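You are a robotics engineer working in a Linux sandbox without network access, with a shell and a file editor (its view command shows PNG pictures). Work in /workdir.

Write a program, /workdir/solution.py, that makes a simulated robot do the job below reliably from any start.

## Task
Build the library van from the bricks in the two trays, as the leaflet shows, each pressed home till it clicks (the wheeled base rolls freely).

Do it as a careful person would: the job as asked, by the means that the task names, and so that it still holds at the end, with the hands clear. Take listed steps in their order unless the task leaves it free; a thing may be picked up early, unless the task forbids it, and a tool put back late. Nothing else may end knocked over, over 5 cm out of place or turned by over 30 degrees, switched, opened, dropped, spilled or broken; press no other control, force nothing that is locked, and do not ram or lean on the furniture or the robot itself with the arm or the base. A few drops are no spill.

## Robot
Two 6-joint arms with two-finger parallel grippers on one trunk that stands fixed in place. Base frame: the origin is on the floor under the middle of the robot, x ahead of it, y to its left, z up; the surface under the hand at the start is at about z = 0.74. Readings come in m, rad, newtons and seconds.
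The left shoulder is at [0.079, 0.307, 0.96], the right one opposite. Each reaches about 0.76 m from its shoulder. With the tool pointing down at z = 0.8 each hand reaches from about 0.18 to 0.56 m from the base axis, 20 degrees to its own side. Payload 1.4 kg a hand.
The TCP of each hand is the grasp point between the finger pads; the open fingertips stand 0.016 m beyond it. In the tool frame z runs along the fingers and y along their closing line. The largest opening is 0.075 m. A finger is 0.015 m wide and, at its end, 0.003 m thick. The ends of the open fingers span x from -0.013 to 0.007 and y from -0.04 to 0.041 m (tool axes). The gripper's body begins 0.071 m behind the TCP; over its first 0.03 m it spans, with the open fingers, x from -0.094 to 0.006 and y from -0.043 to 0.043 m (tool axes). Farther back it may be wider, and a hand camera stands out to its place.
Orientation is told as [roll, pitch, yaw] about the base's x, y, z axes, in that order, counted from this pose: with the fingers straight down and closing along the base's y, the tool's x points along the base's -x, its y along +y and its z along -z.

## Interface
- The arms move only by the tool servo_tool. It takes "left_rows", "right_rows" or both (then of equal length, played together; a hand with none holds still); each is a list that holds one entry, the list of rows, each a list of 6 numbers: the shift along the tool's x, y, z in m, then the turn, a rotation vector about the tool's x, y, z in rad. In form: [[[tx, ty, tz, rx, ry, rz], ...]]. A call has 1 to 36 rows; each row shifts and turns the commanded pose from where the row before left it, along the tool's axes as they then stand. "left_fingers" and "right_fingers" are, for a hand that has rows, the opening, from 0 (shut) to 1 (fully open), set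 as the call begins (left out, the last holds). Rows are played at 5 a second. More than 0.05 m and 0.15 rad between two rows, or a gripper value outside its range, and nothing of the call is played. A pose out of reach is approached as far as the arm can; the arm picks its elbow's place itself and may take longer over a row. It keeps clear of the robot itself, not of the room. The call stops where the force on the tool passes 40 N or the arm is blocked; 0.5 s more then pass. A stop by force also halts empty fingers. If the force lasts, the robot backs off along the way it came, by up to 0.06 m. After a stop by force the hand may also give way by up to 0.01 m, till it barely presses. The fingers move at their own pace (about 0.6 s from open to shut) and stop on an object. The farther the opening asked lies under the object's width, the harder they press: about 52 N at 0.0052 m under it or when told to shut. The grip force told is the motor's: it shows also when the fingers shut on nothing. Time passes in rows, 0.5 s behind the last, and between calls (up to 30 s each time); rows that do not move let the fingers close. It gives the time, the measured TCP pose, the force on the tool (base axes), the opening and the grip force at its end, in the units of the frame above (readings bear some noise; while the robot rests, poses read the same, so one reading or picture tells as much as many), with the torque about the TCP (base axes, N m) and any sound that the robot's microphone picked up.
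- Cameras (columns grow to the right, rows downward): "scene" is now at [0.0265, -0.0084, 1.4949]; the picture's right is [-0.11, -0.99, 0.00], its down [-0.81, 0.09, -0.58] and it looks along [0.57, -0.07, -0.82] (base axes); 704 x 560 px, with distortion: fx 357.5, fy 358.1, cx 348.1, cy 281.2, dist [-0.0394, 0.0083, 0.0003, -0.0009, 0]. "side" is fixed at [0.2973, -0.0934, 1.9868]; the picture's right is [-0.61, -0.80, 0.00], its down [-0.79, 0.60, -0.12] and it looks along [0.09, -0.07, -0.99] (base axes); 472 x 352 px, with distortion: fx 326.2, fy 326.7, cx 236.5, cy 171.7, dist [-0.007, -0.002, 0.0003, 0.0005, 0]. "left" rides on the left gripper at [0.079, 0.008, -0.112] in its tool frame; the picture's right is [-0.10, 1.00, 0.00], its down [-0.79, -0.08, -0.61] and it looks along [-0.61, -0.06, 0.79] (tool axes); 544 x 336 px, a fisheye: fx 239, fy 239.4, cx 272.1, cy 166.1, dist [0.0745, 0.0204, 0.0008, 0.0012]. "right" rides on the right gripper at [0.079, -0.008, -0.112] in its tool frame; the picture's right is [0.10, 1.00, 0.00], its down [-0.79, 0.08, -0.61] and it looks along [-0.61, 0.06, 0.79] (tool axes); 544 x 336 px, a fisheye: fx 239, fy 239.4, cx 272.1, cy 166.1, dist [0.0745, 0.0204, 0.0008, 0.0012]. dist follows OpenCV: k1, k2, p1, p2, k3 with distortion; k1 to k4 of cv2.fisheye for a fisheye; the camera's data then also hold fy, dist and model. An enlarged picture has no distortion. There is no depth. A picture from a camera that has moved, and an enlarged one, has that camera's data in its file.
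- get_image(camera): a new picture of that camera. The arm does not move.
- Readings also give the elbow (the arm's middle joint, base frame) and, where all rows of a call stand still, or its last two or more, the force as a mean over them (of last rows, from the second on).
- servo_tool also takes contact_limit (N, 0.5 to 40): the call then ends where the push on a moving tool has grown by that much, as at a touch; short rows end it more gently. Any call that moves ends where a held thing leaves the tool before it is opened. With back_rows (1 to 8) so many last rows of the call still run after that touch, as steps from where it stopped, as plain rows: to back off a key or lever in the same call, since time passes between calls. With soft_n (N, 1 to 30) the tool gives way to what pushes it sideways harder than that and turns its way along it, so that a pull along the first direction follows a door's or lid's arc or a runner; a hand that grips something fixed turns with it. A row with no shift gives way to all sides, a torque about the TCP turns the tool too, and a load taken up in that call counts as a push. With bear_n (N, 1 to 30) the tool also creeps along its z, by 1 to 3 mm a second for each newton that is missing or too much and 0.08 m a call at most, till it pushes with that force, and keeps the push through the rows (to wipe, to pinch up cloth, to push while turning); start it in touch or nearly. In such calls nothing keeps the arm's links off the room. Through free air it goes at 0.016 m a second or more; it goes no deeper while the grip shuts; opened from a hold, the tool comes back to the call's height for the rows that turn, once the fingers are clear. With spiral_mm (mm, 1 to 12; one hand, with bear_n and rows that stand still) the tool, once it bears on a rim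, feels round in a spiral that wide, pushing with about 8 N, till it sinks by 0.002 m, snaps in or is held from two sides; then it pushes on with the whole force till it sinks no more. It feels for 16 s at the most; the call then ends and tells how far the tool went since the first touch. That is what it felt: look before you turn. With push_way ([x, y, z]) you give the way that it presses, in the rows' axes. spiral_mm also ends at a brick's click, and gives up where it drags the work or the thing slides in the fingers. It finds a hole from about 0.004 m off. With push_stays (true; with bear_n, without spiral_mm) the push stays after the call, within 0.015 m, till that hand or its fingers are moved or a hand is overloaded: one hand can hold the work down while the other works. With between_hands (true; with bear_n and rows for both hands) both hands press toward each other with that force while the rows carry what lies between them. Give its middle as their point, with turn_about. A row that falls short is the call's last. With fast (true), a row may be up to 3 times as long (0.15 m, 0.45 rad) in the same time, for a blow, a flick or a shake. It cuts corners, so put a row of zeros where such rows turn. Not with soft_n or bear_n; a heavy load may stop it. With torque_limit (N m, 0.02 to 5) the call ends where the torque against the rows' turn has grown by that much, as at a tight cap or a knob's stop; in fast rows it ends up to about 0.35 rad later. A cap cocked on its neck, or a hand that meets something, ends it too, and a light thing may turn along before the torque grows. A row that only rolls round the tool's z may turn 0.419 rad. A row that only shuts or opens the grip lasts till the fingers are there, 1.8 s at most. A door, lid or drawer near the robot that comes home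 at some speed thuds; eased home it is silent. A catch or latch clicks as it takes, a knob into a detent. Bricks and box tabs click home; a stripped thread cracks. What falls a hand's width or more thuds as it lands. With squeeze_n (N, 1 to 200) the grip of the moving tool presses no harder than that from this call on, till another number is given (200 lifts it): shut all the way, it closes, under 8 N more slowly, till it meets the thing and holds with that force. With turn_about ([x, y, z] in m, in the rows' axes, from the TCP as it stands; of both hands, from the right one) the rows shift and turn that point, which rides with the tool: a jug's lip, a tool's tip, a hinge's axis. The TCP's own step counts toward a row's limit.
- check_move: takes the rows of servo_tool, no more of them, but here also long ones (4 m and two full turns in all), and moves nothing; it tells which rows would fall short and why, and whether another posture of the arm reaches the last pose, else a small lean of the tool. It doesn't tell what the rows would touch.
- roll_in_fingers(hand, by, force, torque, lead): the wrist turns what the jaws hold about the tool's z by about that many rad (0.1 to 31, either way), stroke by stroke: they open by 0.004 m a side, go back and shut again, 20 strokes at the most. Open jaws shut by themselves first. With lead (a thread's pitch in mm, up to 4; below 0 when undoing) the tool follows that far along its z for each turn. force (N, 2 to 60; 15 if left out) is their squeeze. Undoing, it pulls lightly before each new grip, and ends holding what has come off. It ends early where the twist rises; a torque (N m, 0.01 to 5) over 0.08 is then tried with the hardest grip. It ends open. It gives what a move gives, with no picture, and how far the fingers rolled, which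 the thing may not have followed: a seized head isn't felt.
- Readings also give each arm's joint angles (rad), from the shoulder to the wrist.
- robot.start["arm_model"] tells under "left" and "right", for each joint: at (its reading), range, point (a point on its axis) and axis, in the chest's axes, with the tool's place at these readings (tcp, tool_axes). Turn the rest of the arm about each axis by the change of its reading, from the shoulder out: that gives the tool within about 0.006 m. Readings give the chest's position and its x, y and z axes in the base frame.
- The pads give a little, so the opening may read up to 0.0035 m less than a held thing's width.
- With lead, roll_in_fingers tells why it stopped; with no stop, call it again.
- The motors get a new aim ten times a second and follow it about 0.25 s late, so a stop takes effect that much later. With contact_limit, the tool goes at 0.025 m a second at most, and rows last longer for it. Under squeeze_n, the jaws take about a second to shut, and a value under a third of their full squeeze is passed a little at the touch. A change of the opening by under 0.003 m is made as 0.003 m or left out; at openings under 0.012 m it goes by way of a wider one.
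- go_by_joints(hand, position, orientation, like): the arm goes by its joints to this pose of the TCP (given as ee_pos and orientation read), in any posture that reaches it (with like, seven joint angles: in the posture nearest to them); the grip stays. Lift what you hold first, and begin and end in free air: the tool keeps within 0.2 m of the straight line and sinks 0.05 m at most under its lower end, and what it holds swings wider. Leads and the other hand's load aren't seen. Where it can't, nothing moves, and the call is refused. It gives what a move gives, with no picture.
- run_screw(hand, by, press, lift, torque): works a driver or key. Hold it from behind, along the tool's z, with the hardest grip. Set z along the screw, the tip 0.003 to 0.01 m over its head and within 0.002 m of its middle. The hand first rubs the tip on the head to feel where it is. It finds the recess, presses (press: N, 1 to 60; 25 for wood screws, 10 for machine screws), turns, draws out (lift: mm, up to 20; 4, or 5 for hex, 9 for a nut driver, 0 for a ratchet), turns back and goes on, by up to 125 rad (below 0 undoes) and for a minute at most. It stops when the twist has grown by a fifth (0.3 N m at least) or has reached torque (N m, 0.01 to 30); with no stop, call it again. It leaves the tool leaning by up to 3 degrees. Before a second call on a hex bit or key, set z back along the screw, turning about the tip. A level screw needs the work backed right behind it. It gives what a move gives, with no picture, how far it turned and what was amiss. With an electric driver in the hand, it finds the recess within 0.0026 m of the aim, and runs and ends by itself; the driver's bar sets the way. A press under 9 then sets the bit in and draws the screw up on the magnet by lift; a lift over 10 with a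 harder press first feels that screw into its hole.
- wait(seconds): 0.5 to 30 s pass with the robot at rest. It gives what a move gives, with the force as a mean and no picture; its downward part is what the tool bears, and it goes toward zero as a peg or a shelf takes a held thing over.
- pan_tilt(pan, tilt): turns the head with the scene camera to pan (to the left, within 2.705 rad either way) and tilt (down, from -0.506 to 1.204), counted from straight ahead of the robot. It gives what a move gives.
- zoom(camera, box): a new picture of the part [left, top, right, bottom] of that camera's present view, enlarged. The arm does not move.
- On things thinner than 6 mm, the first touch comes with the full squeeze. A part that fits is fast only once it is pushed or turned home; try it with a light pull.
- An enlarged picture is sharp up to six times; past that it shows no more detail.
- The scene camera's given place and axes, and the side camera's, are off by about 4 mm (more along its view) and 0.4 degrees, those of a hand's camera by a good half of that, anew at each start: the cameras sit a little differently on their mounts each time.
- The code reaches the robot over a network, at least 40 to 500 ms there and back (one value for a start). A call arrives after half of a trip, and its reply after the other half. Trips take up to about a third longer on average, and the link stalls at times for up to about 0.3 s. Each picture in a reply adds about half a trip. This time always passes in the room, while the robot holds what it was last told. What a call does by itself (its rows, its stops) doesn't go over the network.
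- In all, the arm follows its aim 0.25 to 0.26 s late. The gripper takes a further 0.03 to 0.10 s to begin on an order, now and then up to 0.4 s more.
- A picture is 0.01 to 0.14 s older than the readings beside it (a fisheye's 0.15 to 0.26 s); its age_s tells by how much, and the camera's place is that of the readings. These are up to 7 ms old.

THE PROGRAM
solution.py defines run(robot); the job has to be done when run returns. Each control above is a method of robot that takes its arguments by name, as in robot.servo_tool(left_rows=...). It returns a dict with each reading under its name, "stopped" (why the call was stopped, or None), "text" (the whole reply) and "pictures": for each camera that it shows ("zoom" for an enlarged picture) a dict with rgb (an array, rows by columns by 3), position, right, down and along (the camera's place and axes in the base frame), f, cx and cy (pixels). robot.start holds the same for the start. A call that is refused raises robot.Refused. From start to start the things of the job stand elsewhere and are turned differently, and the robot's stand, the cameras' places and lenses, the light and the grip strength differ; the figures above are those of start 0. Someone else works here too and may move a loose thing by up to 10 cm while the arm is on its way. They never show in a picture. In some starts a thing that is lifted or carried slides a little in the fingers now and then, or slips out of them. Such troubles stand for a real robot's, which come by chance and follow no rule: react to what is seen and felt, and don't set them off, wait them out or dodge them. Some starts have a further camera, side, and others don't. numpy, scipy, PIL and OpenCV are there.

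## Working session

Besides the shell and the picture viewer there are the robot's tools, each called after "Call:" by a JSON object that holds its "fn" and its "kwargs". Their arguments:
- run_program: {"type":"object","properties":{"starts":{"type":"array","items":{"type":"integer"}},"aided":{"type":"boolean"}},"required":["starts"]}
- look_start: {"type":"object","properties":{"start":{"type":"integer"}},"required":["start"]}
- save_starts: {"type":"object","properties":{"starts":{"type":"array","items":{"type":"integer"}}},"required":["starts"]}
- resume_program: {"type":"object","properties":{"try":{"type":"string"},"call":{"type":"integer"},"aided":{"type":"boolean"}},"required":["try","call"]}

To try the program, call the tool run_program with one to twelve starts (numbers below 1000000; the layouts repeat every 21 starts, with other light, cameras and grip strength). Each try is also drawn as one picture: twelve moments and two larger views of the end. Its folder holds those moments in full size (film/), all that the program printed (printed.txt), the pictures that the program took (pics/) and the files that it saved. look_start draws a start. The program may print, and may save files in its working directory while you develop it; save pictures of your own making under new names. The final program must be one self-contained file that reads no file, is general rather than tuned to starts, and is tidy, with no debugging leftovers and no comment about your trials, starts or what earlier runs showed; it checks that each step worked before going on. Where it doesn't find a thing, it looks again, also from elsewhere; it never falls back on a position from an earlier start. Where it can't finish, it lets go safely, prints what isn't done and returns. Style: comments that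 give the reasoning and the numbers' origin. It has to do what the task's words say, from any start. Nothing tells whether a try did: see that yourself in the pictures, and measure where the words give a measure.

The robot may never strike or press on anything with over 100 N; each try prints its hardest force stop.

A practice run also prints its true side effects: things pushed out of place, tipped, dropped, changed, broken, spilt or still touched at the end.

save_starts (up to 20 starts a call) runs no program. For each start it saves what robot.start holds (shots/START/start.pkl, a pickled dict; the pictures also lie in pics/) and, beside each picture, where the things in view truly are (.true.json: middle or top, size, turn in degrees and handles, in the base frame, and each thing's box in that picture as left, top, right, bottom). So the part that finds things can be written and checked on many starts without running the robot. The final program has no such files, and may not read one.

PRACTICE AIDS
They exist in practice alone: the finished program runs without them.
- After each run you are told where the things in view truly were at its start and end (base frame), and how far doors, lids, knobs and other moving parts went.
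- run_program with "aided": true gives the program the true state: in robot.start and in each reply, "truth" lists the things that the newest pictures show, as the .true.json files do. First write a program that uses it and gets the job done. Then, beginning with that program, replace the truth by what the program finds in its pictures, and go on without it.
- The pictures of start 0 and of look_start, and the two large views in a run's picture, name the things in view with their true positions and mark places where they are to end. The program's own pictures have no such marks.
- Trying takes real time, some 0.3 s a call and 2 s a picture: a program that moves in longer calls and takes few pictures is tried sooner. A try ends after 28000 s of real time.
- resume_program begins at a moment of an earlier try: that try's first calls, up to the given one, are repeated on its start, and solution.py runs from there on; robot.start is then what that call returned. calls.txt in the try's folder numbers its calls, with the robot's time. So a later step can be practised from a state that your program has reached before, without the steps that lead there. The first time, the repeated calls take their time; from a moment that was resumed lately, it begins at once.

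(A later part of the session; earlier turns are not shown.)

Call:
{"fn": "run_program", "kwargs": {"starts": [127,128,129,130,134,136,137,140,142,143]}}

```text
start 127: the program ran to its end; ended at 2869 s after 1399 calls; force stops 0; side effects: none; picture: runs/043_start127/film.png
truly, at the start (base frame, m): black wheeled base middle [0.48, -0.037, 0.758], turned 158.0 degrees; teal two-by-four brick middle [0.669, -0.353, 0.758], turned 177.0 degrees; teal two-by-four brick middle [0.476, -0.413, 0.758], turned 104.0 degrees; teal two-by-four brick middle [0.644, -0.049, 0.752], turned -73.0 degrees; teal two-by-four sloped brick middle [0.352, -0.147, 0.752], turned -48.0 degrees; red one-by-two brick middle [0.576, 0.06, 0.752], turned 20.0 degrees; yellow one-by-two brick middle [0.703, 0.364, 0.752], turned -130.0 degrees; blue one-by-two brick middle [0.592, 0.158, 0.758], turned 80.0 degrees; green one-by-two brick middle [0.641, -0.188, 0.752], turned -40.0 degrees; purple one-by-two brick middle [0.623, -0.421, 0.758], turned -64.0 degrees; orange one-by-two brick middle [0.366, 0.073, 0.752], turned 24.0 degrees; white one-by-two window frame middle [0.33, -0.334, 0.761], turned 108.0 degrees; white one-by-two window frame middle [0.337, -0.384, 0.761], turned -118.0 degrees; white one-by-four window frame middle [0.331, -0.242, 0.761], turned -89.0 degrees; white one-by-four window frame middle [0.437, -0.149, 0.761], turned 14.0 degrees; teal two-by-four building plate middle [0.549, 0.309, 0.751], turned -7.0 degrees
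truly, at the end (base frame, m): black wheeled base middle [0.415, -0.144, 0.758], turned -67.0 degrees; teal two-by-four brick middle [0.417, -0.109, 0.784], turned -67.0 degrees; teal two-by-four brick middle [0.388, -0.121, 0.784], turned -67.0 degrees; teal two-by-four brick middle [0.422, -0.159, 0.784], turned -157.0 degrees; teal two-by-four sloped brick middle [0.434, -0.188, 0.784], turned -67.0 degrees; red one-by-two brick middle [0.399, -0.108, 0.803], turned 23.0 degrees; yellow one-by-two brick middle [0.406, -0.122, 0.803], turned 23.0 degrees; blue one-by-two brick middle [0.412, -0.137, 0.803], turned -157.0 degrees; green one-by-two brick middle [0.399, -0.108, 0.822], turned -157.0 degrees; purple one-by-two brick middle [0.406, -0.122, 0.822], turned 23.0 degrees; orange one-by-two brick middle [0.412, -0.137, 0.822], turned -157.0 degrees; white one-by-two window frame middle [0.4, -0.169, 0.812], turned 113.0 degrees; white one-by-two window frame middle [0.444, -0.15, 0.813], turned 114.0 degrees; white one-by-four window frame middle [0.393, -0.093, 0.813], turned -157.0 degrees; white one-by-four window frame middle [0.431, -0.181, 0.812], turned -157.0 degrees; teal two-by-four building plate middle [0.417, -0.109, 0.835], turned -67.0 degrees
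Starting the step anew: the teal brick 2x4 is not in the fingers.
Starting the step anew: the green brick 1x2 is not in the fingers.
Starting the step anew: the green brick 1x2 is not in the fingers.
Starting the step anew: the teal plate 2x4 is not in the fingers.
Starting the step anew: the orange round 1x1 has to be taken in another way.

start 128: the program ran to its end; ended at 3100 s after 1455 calls; force stops 0; side effects: none; picture: runs/043_start128/film.png
truly, at the start (base frame, m): black wheeled base middle [0.463, 0.006, 0.758], turned -157.0 degrees; teal two-by-four brick middle [0.54, -0.123, 0.752], turned -123.0 degrees; teal two-by-four brick middle [0.298, -0.518, 0.752], turned 3.0 degrees; teal two-by-four brick middle [0.653, -0.009, 0.752], turned 72.0 degrees; teal two-by-four sloped brick middle [0.315, -0.09, 0.752], turned 2.0 degrees; red one-by-two brick middle [0.459, 0.25, 0.758], turned -22.0 degrees; yellow one-by-two brick middle [0.49, 0.477, 0.752], turned 81.0 degrees; blue one-by-two brick middle [0.435, 0.325, 0.758], turned -174.0 degrees; green one-by-two brick middle [0.436, -0.458, 0.752], turned -101.0 degrees; purple one-by-two brick middle [0.58, -0.036, 0.752], turned 76.0 degrees; orange one-by-two brick middle [0.333, 0.201, 0.758], turned -31.0 degrees; white one-by-two window frame middle [0.43, -0.092, 0.761], turned 16.0 degrees; white one-by-two window frame middle [0.324, -0.471, 0.761], turned 151.0 degrees; white one-by-four window frame middle [0.554, -0.286, 0.767], turned -86.0 degrees; white one-by-four window frame middle [0.386, -0.289, 0.767], turned 96.0 degrees; teal two-by-four building plate middle [0.581, 0.369, 0.751], turned 81.0 degrees
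truly, at the end (base frame, m): black wheeled base middle [0.327, 0.034, 0.758], turned -130.0 degrees; teal two-by-four brick middle [0.319, -0.001, 0.784], turned -130.0 degrees; teal two-by-four brick middle [0.294, 0.02, 0.784], turned 50.0 degrees; teal two-by-four brick middle [0.338, 0.046, 0.784], turned -40.0 degrees; teal two-by-four sloped brick middle [0.358, 0.071, 0.784], turned 50.0 degrees; red one-by-two brick middle [0.301, 0.004, 0.803], turned -40.0 degrees; yellow one-by-two brick middle [0.312, 0.016, 0.803], turned 140.0 degrees; blue one-by-two brick middle [0.322, 0.028, 0.803], turned -40.0 degrees; green one-by-two brick middle [0.301, 0.004, 0.822], turned -40.0 degrees; purple one-by-two brick middle [0.312, 0.016, 0.822], turned 140.0 degrees; orange one-by-two brick middle [0.322, 0.028, 0.822], turned -40.0 degrees; white one-by-two window frame middle [0.356, 0.031, 0.813], turned 49.0 degrees; white one-by-two window frame middle [0.319, 0.062, 0.812], turned 50.0 degrees; white one-by-four window frame middle [0.291, -0.008, 0.812], turned -40.0 degrees; white one-by-four window frame middle [0.353, 0.065, 0.812], turned -40.0 degrees; teal two-by-four building plate middle [0.319, -0.001, 0.835], turned 50.0 degrees
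Starting the step anew: the teal brick 2x4 is not in the fingers.
Starting the step anew: the teal brick 2x4 is not in the fingers.
Starting the step anew: the teal slope 2x4 is not in the fingers.
Starting the step anew: the left hand does not get to the white window 1x4.
Starting the step anew: the teal plate 2x4 is not in the fingers.

start 129: the program ran to its end; ended at 2789 s after 1340 calls; force stops 8, the hardest at 43 N; side effects: van is still touched; van is still touched; van is still touched; van is still touched; picture: runs/043_start129/film.png
truly, at the start (base frame, m): black wheeled base middle [0.51, 0.001, 0.758], turned -91.0 degrees; teal two-by-four brick middle [0.285, -0.397, 0.752], turned -103.0 degrees; teal two-by-four brick middle [0.576, -0.271, 0.758], turned 135.0 degrees; teal two-by-four brick middle [0.382, -0.026, 0.752], turned 30.0 degrees; teal two-by-four sloped brick middle [0.495, -0.118, 0.752], turned 162.0 degrees; red one-by-two brick middle [0.573, 0.391, 0.758], turned -9.0 degrees; yellow one-by-two brick middle [0.51, 0.373, 0.758], turned -24.0 degrees; blue one-by-two brick middle [0.617, 0.083, 0.752], turned 75.0 degrees; green one-by-two brick middle [0.387, 0.041, 0.752], turned 15.0 degrees; purple one-by-two brick middle [0.575, -0.423, 0.758], turned -24.0 degrees; orange one-by-two brick middle [0.341, 0.36, 0.758], turned -35.0 degrees; white one-by-two window frame middle [0.313, -0.005, 0.761], turned 120.0 degrees; white one-by-two window frame middle [0.28, -0.173, 0.761], turned -123.0 degrees; white one-by-four window frame middle [0.609, -0.068, 0.761], turned -17.0 degrees; white one-by-four window frame middle [0.468, -0.313, 0.767], turned -58.0 degrees; teal two-by-four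 building plate middle [0.544, 0.492, 0.745], turned -149.0 degrees
truly, at the end (base frame, m): black wheeled base middle [0.359, -0.202, 0.785], turned 89.0 degrees; teal two-by-four brick middle [0.379, -0.178, 0.815], turned -91.0 degrees; teal two-by-four brick middle [0.363, -0.224, 0.805], turned 2.0 degrees; teal two-by-four brick middle [0.348, -0.179, 0.82], turned -90.0 degrees; teal two-by-four sloped brick middle [0.363, -0.255, 0.796], turned -91.0 degrees; red one-by-two brick middle [0.367, -0.176, 0.838], turned 2.0 degrees; yellow one-by-two brick middle [0.367, -0.191, 0.834], turned 2.0 degrees; blue one-by-two brick middle [0.367, -0.206, 0.829], turned 2.0 degrees; green one-by-two brick middle [0.37, -0.181, 0.857], turned -178.0 degrees; purple one-by-two brick middle [0.37, -0.196, 0.852], turned 2.0 degrees; orange one-by-two brick middle [0.37, -0.212, 0.848], turned -178.0 degrees; white one-by-two window frame middle [0.345, -0.233, 0.836], turned -91.0 degrees; white one-by-two window frame middle [0.392, -0.232, 0.828], turned 88.0 degrees; white one-by-four window frame middle [0.369, -0.163, 0.852], turned 2.0 degrees; white one-by-four window frame middle [0.368, -0.256, 0.825], turned -178.0 degrees; teal two-by-four building plate middle [0.388, -0.192, 0.864], turned 89.0 degrees
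Starting the step anew: the black base is not in the fingers.
Starting the step anew: the blue brick 1x2 is not in the fingers.
Starting the step anew: the green brick 1x2 is not in the fingers.
Starting the step anew: the green brick 1x2 lies otherwise than was thought.
Starting the step anew: the orange brick 1x2 is not in the fingers.
Starting the step anew: the right arm does not reach that far.
Starting the step anew: the right arm was stopped: stopped in row 8 (right hand): the force on the tool passed its limit at 43 N (the readings are from after the stop); the commanded pose is now the measured one.
Starting the step anew: the right arm was stopped: stopped in row 8 (right hand): the force on the tool passed its limit at 42 N (the readings are from after the stop); the commanded pose is now the measured one.
Starting the step anew: the right arm was stopped: stopped in row 11 (right hand): the force on the tool passed its limit at 41 N (the readings are from after the stop); the commanded pose is now the measured one.
Starting the step anew: the right arm was stopped: stopped in row 11 (right hand): the force on the tool passed its limit at 43 N (the readings are from after the stop); the commanded pose is now the measured one.
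Starting the step anew: the right arm was stopped: stopped in row 11 (right hand): the force on the tool passed its limit at 42 N (the readings are from after the stop); the commanded pose is now the measured one.
Not done: the white plate 3x4 at (1.5, 0) is not mounted.
Not done: the yellow slope 2x2 at (-1, 0) is not mounted.
Not done: the orange round 1x1 at (1.5, -0.5) is not mounted.
Not done: the yellow slope 2x2 at (-3, 0) is not mounted.
Not done: 2 of the mounted parts have not clicked.

start 130: the program ran to its end; ended at 3423 s after 1440 calls; force stops 0; side effects: van on the floor; van on the floor; van on the floor; van on the floor; van on the floor; van on the floor; picture: runs/043_start130/film.png
truly, at the start (base frame, m): black wheeled base middle [0.548, -0.062, 0.758], turned 174.0 degrees; teal two-by-four brick middle [0.602, -0.461, 0.758], turned 32.0 degrees; teal two-by-four brick middle [0.564, -0.173, 0.752], turned 98.0 degrees; teal two-by-four brick middle [0.288, 0.106, 0.752], turned -153.0 degrees; teal two-by-four sloped brick middle [0.295, -0.425, 0.752], turned -170.0 degrees; red one-by-two brick middle [0.543, 0.444, 0.752], turned -97.0 degrees; yellow one-by-two brick middle [0.609, 0.309, 0.758], turned 178.0 degrees; blue one-by-two brick middle [0.502, 0.18, 0.758], turned -134.0 degrees; green one-by-two brick middle [0.418, -0.148, 0.752], turned -51.0 degrees; purple one-by-two brick middle [0.452, -0.441, 0.758], turned -59.0 degrees; orange one-by-two brick middle [0.635, 0.272, 0.758], turned -83.0 degrees; white one-by-two window frame middle [0.499, -0.182, 0.761], turned 59.0 degrees; white one-by-two window frame middle [0.261, -0.309, 0.761], turned 30.0 degrees; white one-by-four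 window frame middle [0.573, -0.334, 0.767], turned -8.0 degrees; white one-by-four window frame middle [0.605, -0.286, 0.767], turned -162.0 degrees; teal two-by-four building plate middle [0.367, 0.475, 0.745], turned 154.0 degrees
truly, at the end (base frame, m): black wheeled base middle [-0.299, -0.368, 0.067], turned 37.0 degrees; teal two-by-four brick middle [-0.314, -0.38, 0.044], turned 128.0 degrees; teal two-by-four brick middle [-0.316, -0.401, 0.09], turned 37.0 degrees; teal two-by-four brick middle [-0.335, -0.376, 0.09], turned -142.0 degrees; teal two-by-four sloped brick middle [-0.307, -0.374, 0.014], turned 38.0 degrees; red one-by-two brick middle [-0.342, -0.401, 0.091], turned -52.0 degrees; yellow one-by-two brick middle [-0.339, -0.398, 0.076], turned -52.0 degrees; blue one-by-two brick middle [-0.335, -0.396, 0.061], turned -52.0 degrees; green one-by-two brick middle [-0.357, -0.413, 0.085], turned -52.0 degrees; purple one-by-two brick middle [-0.353, -0.41, 0.07], turned 128.0 degrees; orange one-by-two brick middle [-0.349, -0.407, 0.055], turned -52.0 degrees; white one-by-two window frame middle [-0.353, -0.376, 0.035], turned 38.0 degrees; white one-by-two window frame middle [-0.322, -0.416, 0.035], turned 38.0 degrees; white one-by-four window frame middle [-0.331, -0.393, 0.013], turned -52.0 degrees; white one-by-four window frame middle [-0.353, -0.41, 0.104], turned -52.0 degrees; teal two-by-four building plate middle [-0.375, -0.406, 0.074], turned -142.0 degrees
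Starting the step anew: the teal brick 2x4 is not in the fingers.
Starting the step anew: the teal brick 2x4 is not in the fingers.
Starting the step anew: the fingers have met something on their way to the teal brick 2x4.
Starting the step anew: the left hand does not get to the teal brick 2x4.
Starting the step anew: the right hand does not get to the teal brick 2x4.
Starting the step anew: the teal brick 2x4 is not in the fingers.
Starting the step anew: the red brick 1x2 is not in the fingers.
Starting the step anew: the white window 1x4 is not in the fingers.
Starting the step anew: the right arm does not reach that far.
Starting the step anew: the van is not to be seen.
Starting the step anew: the van is not to be seen.
Starting the step anew: the van is not to be seen.
Starting the step anew: the van is not to be seen.
Starting the step anew: the van is not to be seen.
Not done: the white plate 3x4 at (1.5, 0) is not mounted.
Not done: the yellow slope 2x2 at (-1, 0) is not mounted.
Not done: the orange round 1x1 at (1.5, -0.5) is not mounted.
Not done: the yellow slope 2x2 at (-3, 0) is not mounted.
Not done: 8 of the mounted parts have not clicked.

start 134: the program ran to its end; ended at 3669 s after 1727 calls; force stops 0; side effects: none; picture: runs/043_start134/film.png
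truly, at the start (base frame, m): black wheeled base middle [0.58, 0.006, 0.758], turned 165.0 degrees; teal two-by-four brick middle [0.553, -0.528, 0.752], turned -28.0 degrees; teal two-by-four brick middle [0.646, -0.339, 0.758], turned -79.0 degrees; teal two-by-four brick middle [0.609, 0.338, 0.758], turned -76.0 degrees; teal two-by-four sloped brick middle [0.43, 0.005, 0.752], turned -179.0 degrees; red one-by-two brick middle [0.68, 0.4, 0.758], turned -156.0 degrees; yellow one-by-two brick middle [0.575, 0.253, 0.758], turned -77.0 degrees; blue one-by-two brick middle [0.374, 0.374, 0.752], turned 158.0 degrees; green one-by-two brick middle [0.432, -0.215, 0.758], turned 148.0 degrees; purple one-by-two brick middle [0.431, -0.354, 0.758], turned 78.0 degrees; orange one-by-two brick middle [0.56, 0.407, 0.758], turned 169.0 degrees; white one-by-two window frame middle [0.531, -0.088, 0.761], turned 141.0 degrees; white one-by-two window frame middle [0.361, -0.37, 0.761], turned 89.0 degrees; white one-by-four window frame middle [0.576, -0.32, 0.767], turned -174.0 degrees; white one-by-four window frame middle [0.701, 0.011, 0.761], turned -57.0 degrees; teal two-by-four building plate middle [0.595, 0.133, 0.745], turned -115.0 degrees
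truly, at the end (base frame, m): black wheeled base middle [0.466, -0.294, 0.764], turned -85.0 degrees; teal two-by-four brick middle [0.453, -0.328, 0.79], turned -85.0 degrees; teal two-by-four brick middle [0.465, -0.278, 0.79], turned 5.0 degrees; teal two-by-four brick middle [0.485, -0.325, 0.79], turned 95.0 degrees; teal two-by-four sloped brick middle [0.462, -0.247, 0.79], turned 95.0 degrees; red one-by-two brick middle [0.47, -0.334, 0.809], turned 5.0 degrees; yellow one-by-two brick middle [0.468, -0.318, 0.809], turned 5.0 degrees; blue one-by-two brick middle [0.467, -0.302, 0.809], turned 5.0 degrees; green one-by-two brick middle [0.47, -0.334, 0.828], turned -175.0 degrees; purple one-by-two brick middle [0.468, -0.318, 0.828], turned -175.0 degrees; orange one-by-two brick middle [0.467, -0.302, 0.828], turned 6.0 degrees; white one-by-two window frame middle [0.489, -0.276, 0.818], turned -85.0 degrees; white one-by-two window frame middle [0.441, -0.281, 0.819], turned 95.0 degrees; white one-by-four window frame middle [0.463, -0.255, 0.818], turned -175.0 degrees; white one-by-four window frame middle [0.471, -0.35, 0.819], turned -175.0 degrees; teal two-by-four building plate middle [0.485, -0.325, 0.841], turned 95.0 degrees
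Starting the step anew: the teal brick 2x4 is not in the fingers.
Starting the step anew: the teal brick 2x4 is not in the fingers.
Starting the step anew: the teal brick 2x4 is not in the fingers.
Starting the step anew: the white window 1x2 is not in the fingers.
Starting the step anew: the white window 1x2 is not in the fingers.
Starting the step anew: the teal plate 2x4 is not in the fingers.
Starting the step anew: the teal plate 2x4 lies otherwise than was thought.
Starting the step anew: the teal plate 2x4 lies otherwise than was thought.
Starting the step anew: the teal plate 2x4 lies otherwise than was thought.

start 136: the program ran to its end; ended at 2775 s after 1054 calls; force stops 0; side effects: none; picture: runs/043_start136/film.png
truly, at the start (base frame, m): black wheeled base middle [0.525, 0.053, 0.758], turned 10.0 degrees; teal two-by-four brick middle [0.582, -0.355, 0.758], turned -175.0 degrees; teal two-by-four brick middle [0.5, -0.435, 0.752], turned -113.0 degrees; teal two-by-four brick middle [0.367, -0.011, 0.752], turned 83.0 degrees; teal two-by-four sloped brick middle [0.655, 0.004, 0.752], turned 10.0 degrees; red one-by-two brick middle [0.37, 0.539, 0.752], turned 9.0 degrees; yellow one-by-two brick middle [0.542, 0.278, 0.758], turned 175.0 degrees; blue one-by-two brick middle [0.631, 0.441, 0.758], turned 74.0 degrees; green one-by-two brick middle [0.391, -0.465, 0.752], turned -125.0 degrees; purple one-by-two brick middle [0.654, -0.066, 0.752], turned 169.0 degrees; orange one-by-two brick middle [0.324, 0.469, 0.752], turned -77.0 degrees; white one-by-two window frame middle [0.548, -0.312, 0.767], turned 179.0 degrees; white one-by-two window frame middle [0.449, -0.236, 0.767], turned -2.0 degrees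; white one-by-four window frame middle [0.453, -0.188, 0.767], turned -9.0 degrees; white one-by-four window frame middle [0.507, -0.051, 0.761], turned 175.0 degrees; teal two-by-four building plate middle [0.464, 0.573, 0.745], turned 29.0 degrees
truly, at the end (base frame, m): black wheeled base middle [0.401, 0.124, 0.758], turned -118.0 degrees; teal two-by-four brick middle [0.393, 0.11, 0.784], turned -28.0 degrees; teal two-by-four brick middle [0.43, 0.145, 0.784], turned -118.0 degrees; teal two-by-four brick middle [0.402, 0.16, 0.784], turned 62.0 degrees; teal two-by-four sloped brick middle [0.378, 0.082, 0.784], turned -118.0 degrees; red one-by-two brick middle [0.42, 0.159, 0.803], turned -29.0 degrees; yellow one-by-two brick middle [0.412, 0.145, 0.803], turned 152.0 degrees; blue one-by-two brick middle [0.404, 0.131, 0.803], turned -28.0 degrees; green one-by-two brick middle [0.42, 0.159, 0.822], turned -29.0 degrees; purple one-by-two brick middle [0.412, 0.145, 0.822], turned 152.0 degrees; orange one-by-two brick middle [0.404, 0.131, 0.822], turned 153.0 degrees; white one-by-two window frame middle [0.413, 0.097, 0.817], turned -120.0 degrees; white one-by-two window frame middle [0.372, 0.121, 0.812], turned -119.0 degrees; white one-by-four window frame middle [0.453, -0.188, 0.767], turned -9.0 degrees; white one-by-four window frame middle [0.507, -0.051, 0.761], turned 175.0 degrees; teal two-by-four building plate middle [0.464, 0.573, 0.745], turned 29.0 degrees
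Starting the step anew: the teal plate 2x4 is not where it was.
Starting the step anew: the teal brick 2x4 is not in the fingers.
Starting the step anew: the teal brick 2x4 is not in the fingers.
Starting the step anew: the teal brick 2x4 is not in the fingers.
Starting the step anew: the teal brick 2x4 is not in the fingers.
Starting the step anew: the green brick 1x2 is not in the fingers.
Starting the step anew: the white window 1x2 is not in the fingers.
Starting the step anew: the white window 1x2 is not in the fingers.
Starting the step anew: the white window 1x2 is not where it was.
Starting the step anew: the white window 1x2 is not where it was.
Starting the step anew: the white window 1x2 has to be taken in another way.
Starting the step anew: the white window 1x2 cannot be moved out of the way.
Starting the step anew: the white window 1x2 is not where it was.
Starting the step anew: the white window 1x2 is not where it was.
Not done: the white window 1x2 at (1, 1.5) is not mounted.
Not done: the white window 1x4 at (2.5, 0) is not mounted.
Not done: the white window 1x4 at (-3.5, 0) is not mounted.
Not done: the teal plate 2x4 at (-2, -1) is not mounted.
Not done: the teal plate 2x4 at (-2, 1) is not mounted.
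Not done: the white plate 3x4 at (1.5, 0) is not mounted.
Not done: the yellow slope 2x2 at (-1, 0) is not mounted.
Not done: the orange round 1x1 at (1.5, -0.5) is not mounted.
Not done: the yellow slope 2x2 at (-3, 0) is not mounted.

start 137: the program ran to its end; ended at 3075 s after 1396 calls; force stops 0; side effects: none; picture: runs/043_start137/film.png
truly, at the start (base frame, m): black wheeled base middle [0.58, -0.123, 0.758], turned 158.0 degrees; teal two-by-four brick middle [0.59, -0.433, 0.758], turned 141.0 degrees; teal two-by-four brick middle [0.509, -0.321, 0.758], turned -96.0 degrees; teal two-by-four brick middle [0.412, -0.028, 0.752], turned 114.0 degrees; teal two-by-four sloped brick middle [0.595, -0.323, 0.758], turned -113.0 degrees; red one-by-two brick middle [0.532, 0.284, 0.758], turned 103.0 degrees; yellow one-by-two brick middle [0.332, -0.069, 0.752], turned 155.0 degrees; blue one-by-two brick middle [0.427, 0.376, 0.752], turned -152.0 degrees; green one-by-two brick middle [0.546, -0.507, 0.758], turned 1.0 degrees; purple one-by-two brick middle [0.393, -0.203, 0.752], turned -160.0 degrees; orange one-by-two brick middle [0.288, 0.05, 0.752], turned 169.0 degrees; white one-by-two window frame middle [0.396, -0.144, 0.761], turned -30.0 degrees; white one-by-two window frame middle [0.301, -0.576, 0.761], turned -140.0 degrees; white one-by-four window frame middle [0.464, -0.199, 0.761], turned -82.0 degrees; white one-by-four window frame middle [0.485, -0.449, 0.767], turned 146.0 degrees; teal two-by-four building plate middle [0.554, 0.159, 0.751], turned 24.0 degrees
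truly, at the end (base frame, m): black wheeled base middle [0.358, -0.178, 0.758], turned -63.0 degrees; teal two-by-four brick middle [0.351, -0.164, 0.784], turned -153.0 degrees; teal two-by-four brick middle [0.359, -0.214, 0.784], turned 117.0 degrees; teal two-by-four brick middle [0.387, -0.2, 0.784], turned 117.0 degrees; teal two-by-four sloped brick middle [0.337, -0.135, 0.784], turned 117.0 degrees; red one-by-two brick middle [0.377, -0.214, 0.803], turned 27.0 degrees; yellow one-by-two brick middle [0.369, -0.2, 0.803], turned -153.0 degrees; blue one-by-two brick middle [0.362, -0.185, 0.803], turned -153.0 degrees; green one-by-two brick middle [0.377, -0.214, 0.822], turned -153.0 degrees; purple one-by-two brick middle [0.369, -0.2, 0.822], turned 27.0 degrees; orange one-by-two brick middle [0.362, -0.185, 0.822], turned -154.0 degrees; white one-by-two window frame middle [0.33, -0.175, 0.813], turned 117.0 degrees; white one-by-two window frame middle [0.373, -0.153, 0.812], turned 117.0 degrees; white one-by-four window frame middle [0.34, -0.143, 0.813], turned 27.0 degrees; white one-by-four window frame middle [0.384, -0.228, 0.813], turned 27.0 degrees; teal two-by-four building plate middle [0.387, -0.199, 0.835], turned -63.0 degrees
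Starting the step anew: the teal brick 2x4 is not in the fingers.
Starting the step anew: the white window 1x2 is not in the fingers.
Starting the step anew: the yellow slope 2x2 is not in the fingers.
Starting the step anew: the left hand does not get to the yellow slope 2x2.
Starting the step anew: the fingers have met something on their way to the yellow slope 2x2.
Starting the step anew: the fingers have met something on their way to the yellow slope 2x2.
Starting the step anew: the fingers have met something on their way to the yellow slope 2x2.
Starting the step anew: the fingers have met something on their way to the yellow slope 2x2.
Not done: the yellow slope 2x2 at (-3, 0) is not mounted.

start 140: the program ran to its end; ended at 4101 s after 1846 calls; force stops 0; side effects: none; picture: runs/043_start140/film.png
truly, at the start (base frame, m): black wheeled base middle [0.559, -0.065, 0.758], turned 93.0 degrees; teal two-by-four brick middle [0.398, -0.483, 0.758], turned 147.0 degrees; teal two-by-four brick middle [0.57, -0.313, 0.758], turned -178.0 degrees; teal two-by-four brick middle [0.325, 0.238, 0.752], turned 179.0 degrees; teal two-by-four sloped brick middle [0.457, -0.137, 0.752], turned -84.0 degrees; red one-by-two brick middle [0.41, 0.254, 0.758], turned -5.0 degrees; yellow one-by-two brick middle [0.614, 0.26, 0.758], turned -12.0 degrees; blue one-by-two brick middle [0.572, 0.297, 0.758], turned -77.0 degrees; green one-by-two brick middle [0.374, -0.143, 0.752], turned 99.0 degrees; purple one-by-two brick middle [0.594, -0.413, 0.758], turned 58.0 degrees; orange one-by-two brick middle [0.341, 0.374, 0.752], turned 141.0 degrees; white one-by-two window frame middle [0.473, -0.2, 0.761], turned -165.0 degrees; white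 one-by-two window frame middle [0.445, -0.594, 0.761], turned 166.0 degrees; white one-by-four window frame middle [0.527, -0.403, 0.767], turned -132.0 degrees; white one-by-four window frame middle [0.313, -0.412, 0.761], turned 81.0 degrees; teal two-by-four building plate middle [0.567, 0.111, 0.751], turned -127.0 degrees
truly, at the end (base frame, m): black wheeled base middle [0.399, -0.183, 0.758], turned 113.0 degrees; teal two-by-four brick middle [0.396, -0.218, 0.784], turned 113.0 degrees; teal two-by-four brick middle [0.392, -0.168, 0.784], turned 23.0 degrees; teal two-by-four brick middle [0.426, -0.206, 0.784], turned -67.0 degrees; teal two-by-four sloped brick middle [0.38, -0.139, 0.784], turned 113.0 degrees; red one-by-two brick middle [0.414, -0.22, 0.803], turned -157.0 degrees; yellow one-by-two brick middle [0.408, -0.205, 0.803], turned -157.0 degrees; blue one-by-two brick middle [0.402, -0.19, 0.803], turned -157.0 degrees; green one-by-two brick middle [0.414, -0.22, 0.822], turned -157.0 degrees; purple one-by-two brick middle [0.408, -0.205, 0.822], turned -157.0 degrees; orange one-by-two brick middle [0.402, -0.19, 0.822], turned -157.0 degrees; white one-by-two window frame middle [0.37, -0.177, 0.812], turned -67.0 degrees; white one-by-two window frame middle [0.414, -0.159, 0.813], turned 113.0 degrees; white one-by-four window frame middle [0.42, -0.234, 0.813], turned -157.0 degrees; white one-by-four window frame middle [0.383, -0.146, 0.813], turned -157.0 degrees; teal two-by-four building plate middle [0.426, -0.206, 0.835], turned 113.0 degrees
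Starting the step anew: the green brick 1x2 is not in the fingers.
Starting the step anew: the white window 1x2 is not in the fingers.
Starting the step anew: the red brick 1x2 is not in the fingers.
Starting the step anew: the red brick 1x2 lies otherwise than was thought.
Starting the step anew: the blue brick 1x2 is not in the fingers.
Starting the step anew: the blue brick 1x2 lies otherwise than was thought.
Starting the step anew: the blue brick 1x2 lies otherwise than was thought.
Starting the step anew: the white window 1x2 lies otherwise than was thought.
Starting the step anew: the white window 1x2 is not in the fingers.
Starting the step anew: the white window 1x2 lies otherwise than was thought.
Starting the step anew: the white window 1x2 lies otherwise than was thought.
Starting the step anew: the teal plate 2x4 is not in the fingers.
Starting the step anew: the teal plate 2x4 is not in the fingers.

start 142: the program ran to its end; ended at 1988 s after 899 calls; force stops 0; side effects: none; picture: runs/043_start142/film.png
truly, at the start (base frame, m): black wheeled base middle [0.534, -0.041, 0.758], turned 73.0 degrees; teal two-by-four brick middle [0.604, -0.231, 0.752], turned 96.0 degrees; teal two-by-four brick middle [0.444, -0.198, 0.752], turned 51.0 degrees; teal two-by-four brick middle [0.453, 0.207, 0.758], turned 64.0 degrees; teal two-by-four sloped brick middle [0.664, -0.168, 0.752], turned -172.0 degrees; red one-by-two brick middle [0.659, 0.029, 0.752], turned 22.0 degrees; yellow one-by-two brick middle [0.403, 0.125, 0.758], turned 164.0 degrees; blue one-by-two brick middle [0.635, 0.195, 0.758], turned -94.0 degrees; green one-by-two brick middle [0.539, -0.519, 0.758], turned 91.0 degrees; purple one-by-two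 brick middle [0.359, -0.108, 0.752], turned -73.0 degrees; orange one-by-two brick middle [0.491, 0.429, 0.752], turned 44.0 degrees; white one-by-two window frame middle [0.411, -0.518, 0.767], turned -171.0 degrees; white one-by-two window frame middle [0.646, -0.387, 0.767], turned 82.0 degrees; white one-by-four window frame middle [0.521, -0.18, 0.761], turned -148.0 degrees; white one-by-four window frame middle [0.342, -0.207, 0.761], turned 172.0 degrees; teal two-by-four building plate middle [0.316, 0.139, 0.745], turned 81.0 degrees
truly, at the end (base frame, m): black wheeled base middle [0.4, -0.206, 0.758], turned 111.0 degrees; teal two-by-four brick middle [0.395, -0.191, 0.784], turned -159.0 degrees; teal two-by-four brick middle [0.397, -0.241, 0.784], turned -69.0 degrees; teal two-by-four brick middle [0.427, -0.23, 0.784], turned 111.0 degrees; teal two-by-four sloped brick middle [0.383, -0.161, 0.784], turned 111.0 degrees; red one-by-two brick middle [0.414, -0.243, 0.803], turned 21.0 degrees; yellow one-by-two brick middle [0.409, -0.228, 0.803], turned 21.0 degrees; blue one-by-two brick middle [0.403, -0.213, 0.803], turned -160.0 degrees; green one-by-two brick middle [0.415, -0.243, 0.822], turned 21.0 degrees; purple one-by-two brick middle [0.409, -0.228, 0.822], turned 21.0 degrees; orange one-by-two brick middle [0.403, -0.213, 0.822], turned -160.0 degrees; white one-by-two window frame middle [0.372, -0.199, 0.812], turned -70.0 degrees; white one-by-two window frame middle [0.751, -0.384, 0.748], turned 100.0 degrees; white one-by-four window frame middle [0.477, -0.12, 0.761], turned -150.0 degrees; white one-by-four window frame middle [0.447, -0.345, 0.767], turned -1.0 degrees; teal two-by-four building plate middle [0.316,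 0.139, 0.745], turned 81.0 degrees
Starting the step anew: the teal slope 2x4 is not in the fingers.
Starting the step anew: the purple brick 1x2 is not in the fingers.
Starting the step anew: the purple brick 1x2 has to be taken in another way.
Starting the step anew: the white window 1x2 is not in the fingers.
Starting the step anew: no hand can take the white window 1x2.
Starting the step anew: no hand can take the white window 1x2.
Starting the step anew: no hand can take the white window 1x2.
Starting the step anew: no hand can take the white window 1x2.
Starting the step anew: no hand can take the white window 1x2.
Not done: the white window 1x2 at (1, -1.5) is not mounted.
Not done: the white window 1x4 at (2.5, 0) is not mounted.
Not done: the white window 1x4 at (-3.5, 0) is not mounted.
Not done: the teal plate 2x4 at (-2, 1) is not mounted.
Not done: the teal plate 2x4 at (-2, -1) is not mounted.
Not done: the white plate 3x4 at (1.5, 0) is not mounted.
Not done: the yellow slope 2x2 at (-1, 0) is not mounted.
Not done: the orange round 1x1 at (1.5, -0.5) is not mounted.
Not done: the yellow slope 2x2 at (-3, 0) is not mounted.

start 143: the program ran to its end; ended at 1597 s after 687 calls; force stops 0; side effects: none; picture: runs/043_start143/film.png
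truly, at the start (base frame, m): black wheeled base middle [0.456, 0.005, 0.758], turned -3.0 degrees; teal two-by-four brick middle [0.503, -0.228, 0.758], turned 6.0 degrees; teal two-by-four brick middle [0.581, -0.481, 0.752], turned -29.0 degrees; teal two-by-four brick middle [0.424, 0.101, 0.752], turned -8.0 degrees; teal two-by-four sloped brick middle [0.343, -0.093, 0.752], turned 106.0 degrees; red one-by-two brick middle [0.452, 0.208, 0.758], turned -121.0 degrees; yellow one-by-two brick middle [0.284, 0.349, 0.752], turned -91.0 degrees; blue one-by-two brick middle [0.343, 0.36, 0.758], turned 78.0 degrees; green one-by-two brick middle [0.263, -0.306, 0.752], turned -52.0 degrees; purple one-by-two brick middle [0.517, -0.118, 0.752], turned 53.0 degrees; orange one-by-two brick middle [0.283, 0.247, 0.752], turned -56.0 degrees; white one-by-two window frame middle [0.456, -0.519, 0.761], turned 107.0 degrees; white one-by-two window frame middle [0.566, -0.293, 0.767], turned 4.0 degrees; white one-by-four window frame middle [0.275, -0.221, 0.761], turned 159.0 degrees; white one-by-four window frame middle [0.323, 0.091, 0.761], turned -72.0 degrees; teal two-by-four building plate middle [0.569, 0.391, 0.751], turned -53.0 degrees
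truly, at the end (base frame, m): black wheeled base middle [0.342, 0.058, 0.758], turned 50.0 degrees; teal two-by-four brick middle [0.334, 0.024, 0.784], turned -130.0 degrees; teal two-by-four brick middle [0.353, 0.071, 0.784], turned 140.0 degrees; teal two-by-four brick middle [0.31, 0.044, 0.784], turned 50.0 degrees; teal two-by-four sloped brick middle [0.373, 0.095, 0.784], turned 50.0 degrees; red one-by-two brick middle [0.317, 0.028, 0.803], turned -39.0 degrees; yellow one-by-two brick middle [0.327, 0.04, 0.803], turned -39.0 degrees; blue one-by-two brick middle [0.337, 0.052, 0.803], turned 141.0 degrees; green one-by-two brick middle [0.298, -0.276, 0.755], turned 6.0 degrees; purple one-by-two brick middle [0.517, -0.118, 0.752], turned 53.0 degrees; orange one-by-two brick middle [0.283, 0.247, 0.752], turned -56.0 degrees; white one-by-two window frame middle [0.456, -0.519, 0.761], turned 107.0 degrees; white one-by-two window frame middle [0.566, -0.293, 0.767], turned 4.0 degrees; white one-by-four window frame middle [0.275, -0.221, 0.761], turned 159.0 degrees; white one-by-four window frame middle [0.421, 0.294, 0.767], turned 71.0 degrees; teal two-by-four building plate middle [0.569, 0.391, 0.751], turned -53.0 degrees
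Starting the step anew: the teal brick 2x4 is not where it was.
Starting the step anew: the teal slope 2x4 is not in the fingers.
Starting the step anew: the teal slope 2x4 lies otherwise than was thought.
Starting the step anew: the red brick 1x2 is not in the fingers.
Starting the step anew: the green brick 1x2 is not in the fingers.
Starting the step anew: the green brick 1x2 is not where it was.
Starting the step anew: the green brick 1x2 has to be taken in another way.
Starting the step anew: no hand can take the green brick 1x2.
Starting the step anew: the green brick 1x2 lies otherwise than was thought.
Starting the step anew: no hand can take the green brick 1x2.
Starting the step anew: the green brick 1x2 is not where it was.
Starting the step anew: the green brick 1x2 is not where it was.
Not done: the green brick 1x2 at (-2.5, 0) is not mounted.
Not done: the purple brick 1x2 at (-1.5, 0) is not mounted.
Not done: the orange brick 1x2 at (-0.5, 0) is not mounted.
Not done: the white window 1x2 at (1, 1.5) is not mounted.
Not done: the white window 1x2 at (1, -1.5) is not mounted.
Not done: the white window 1x4 at (2.5, 0) is not mounted.
Not done: the white window 1x4 at (-3.5, 0) is not mounted.
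Not done: the teal plate 2x4 at (-2, 1) is not mounted.
Not done: the teal plate 2x4 at (-2, -1) is not mounted.
Not done: the white plate 3x4 at (1.5, 0) is not mounted.
Not done: the yellow slope 2x2 at (-1, 0) is not mounted.
Not done: the orange round 1x1 at (1.5, -0.5) is not mounted.
Not done: the yellow slope 2x2 at (-3, 0) is not mounted.
```

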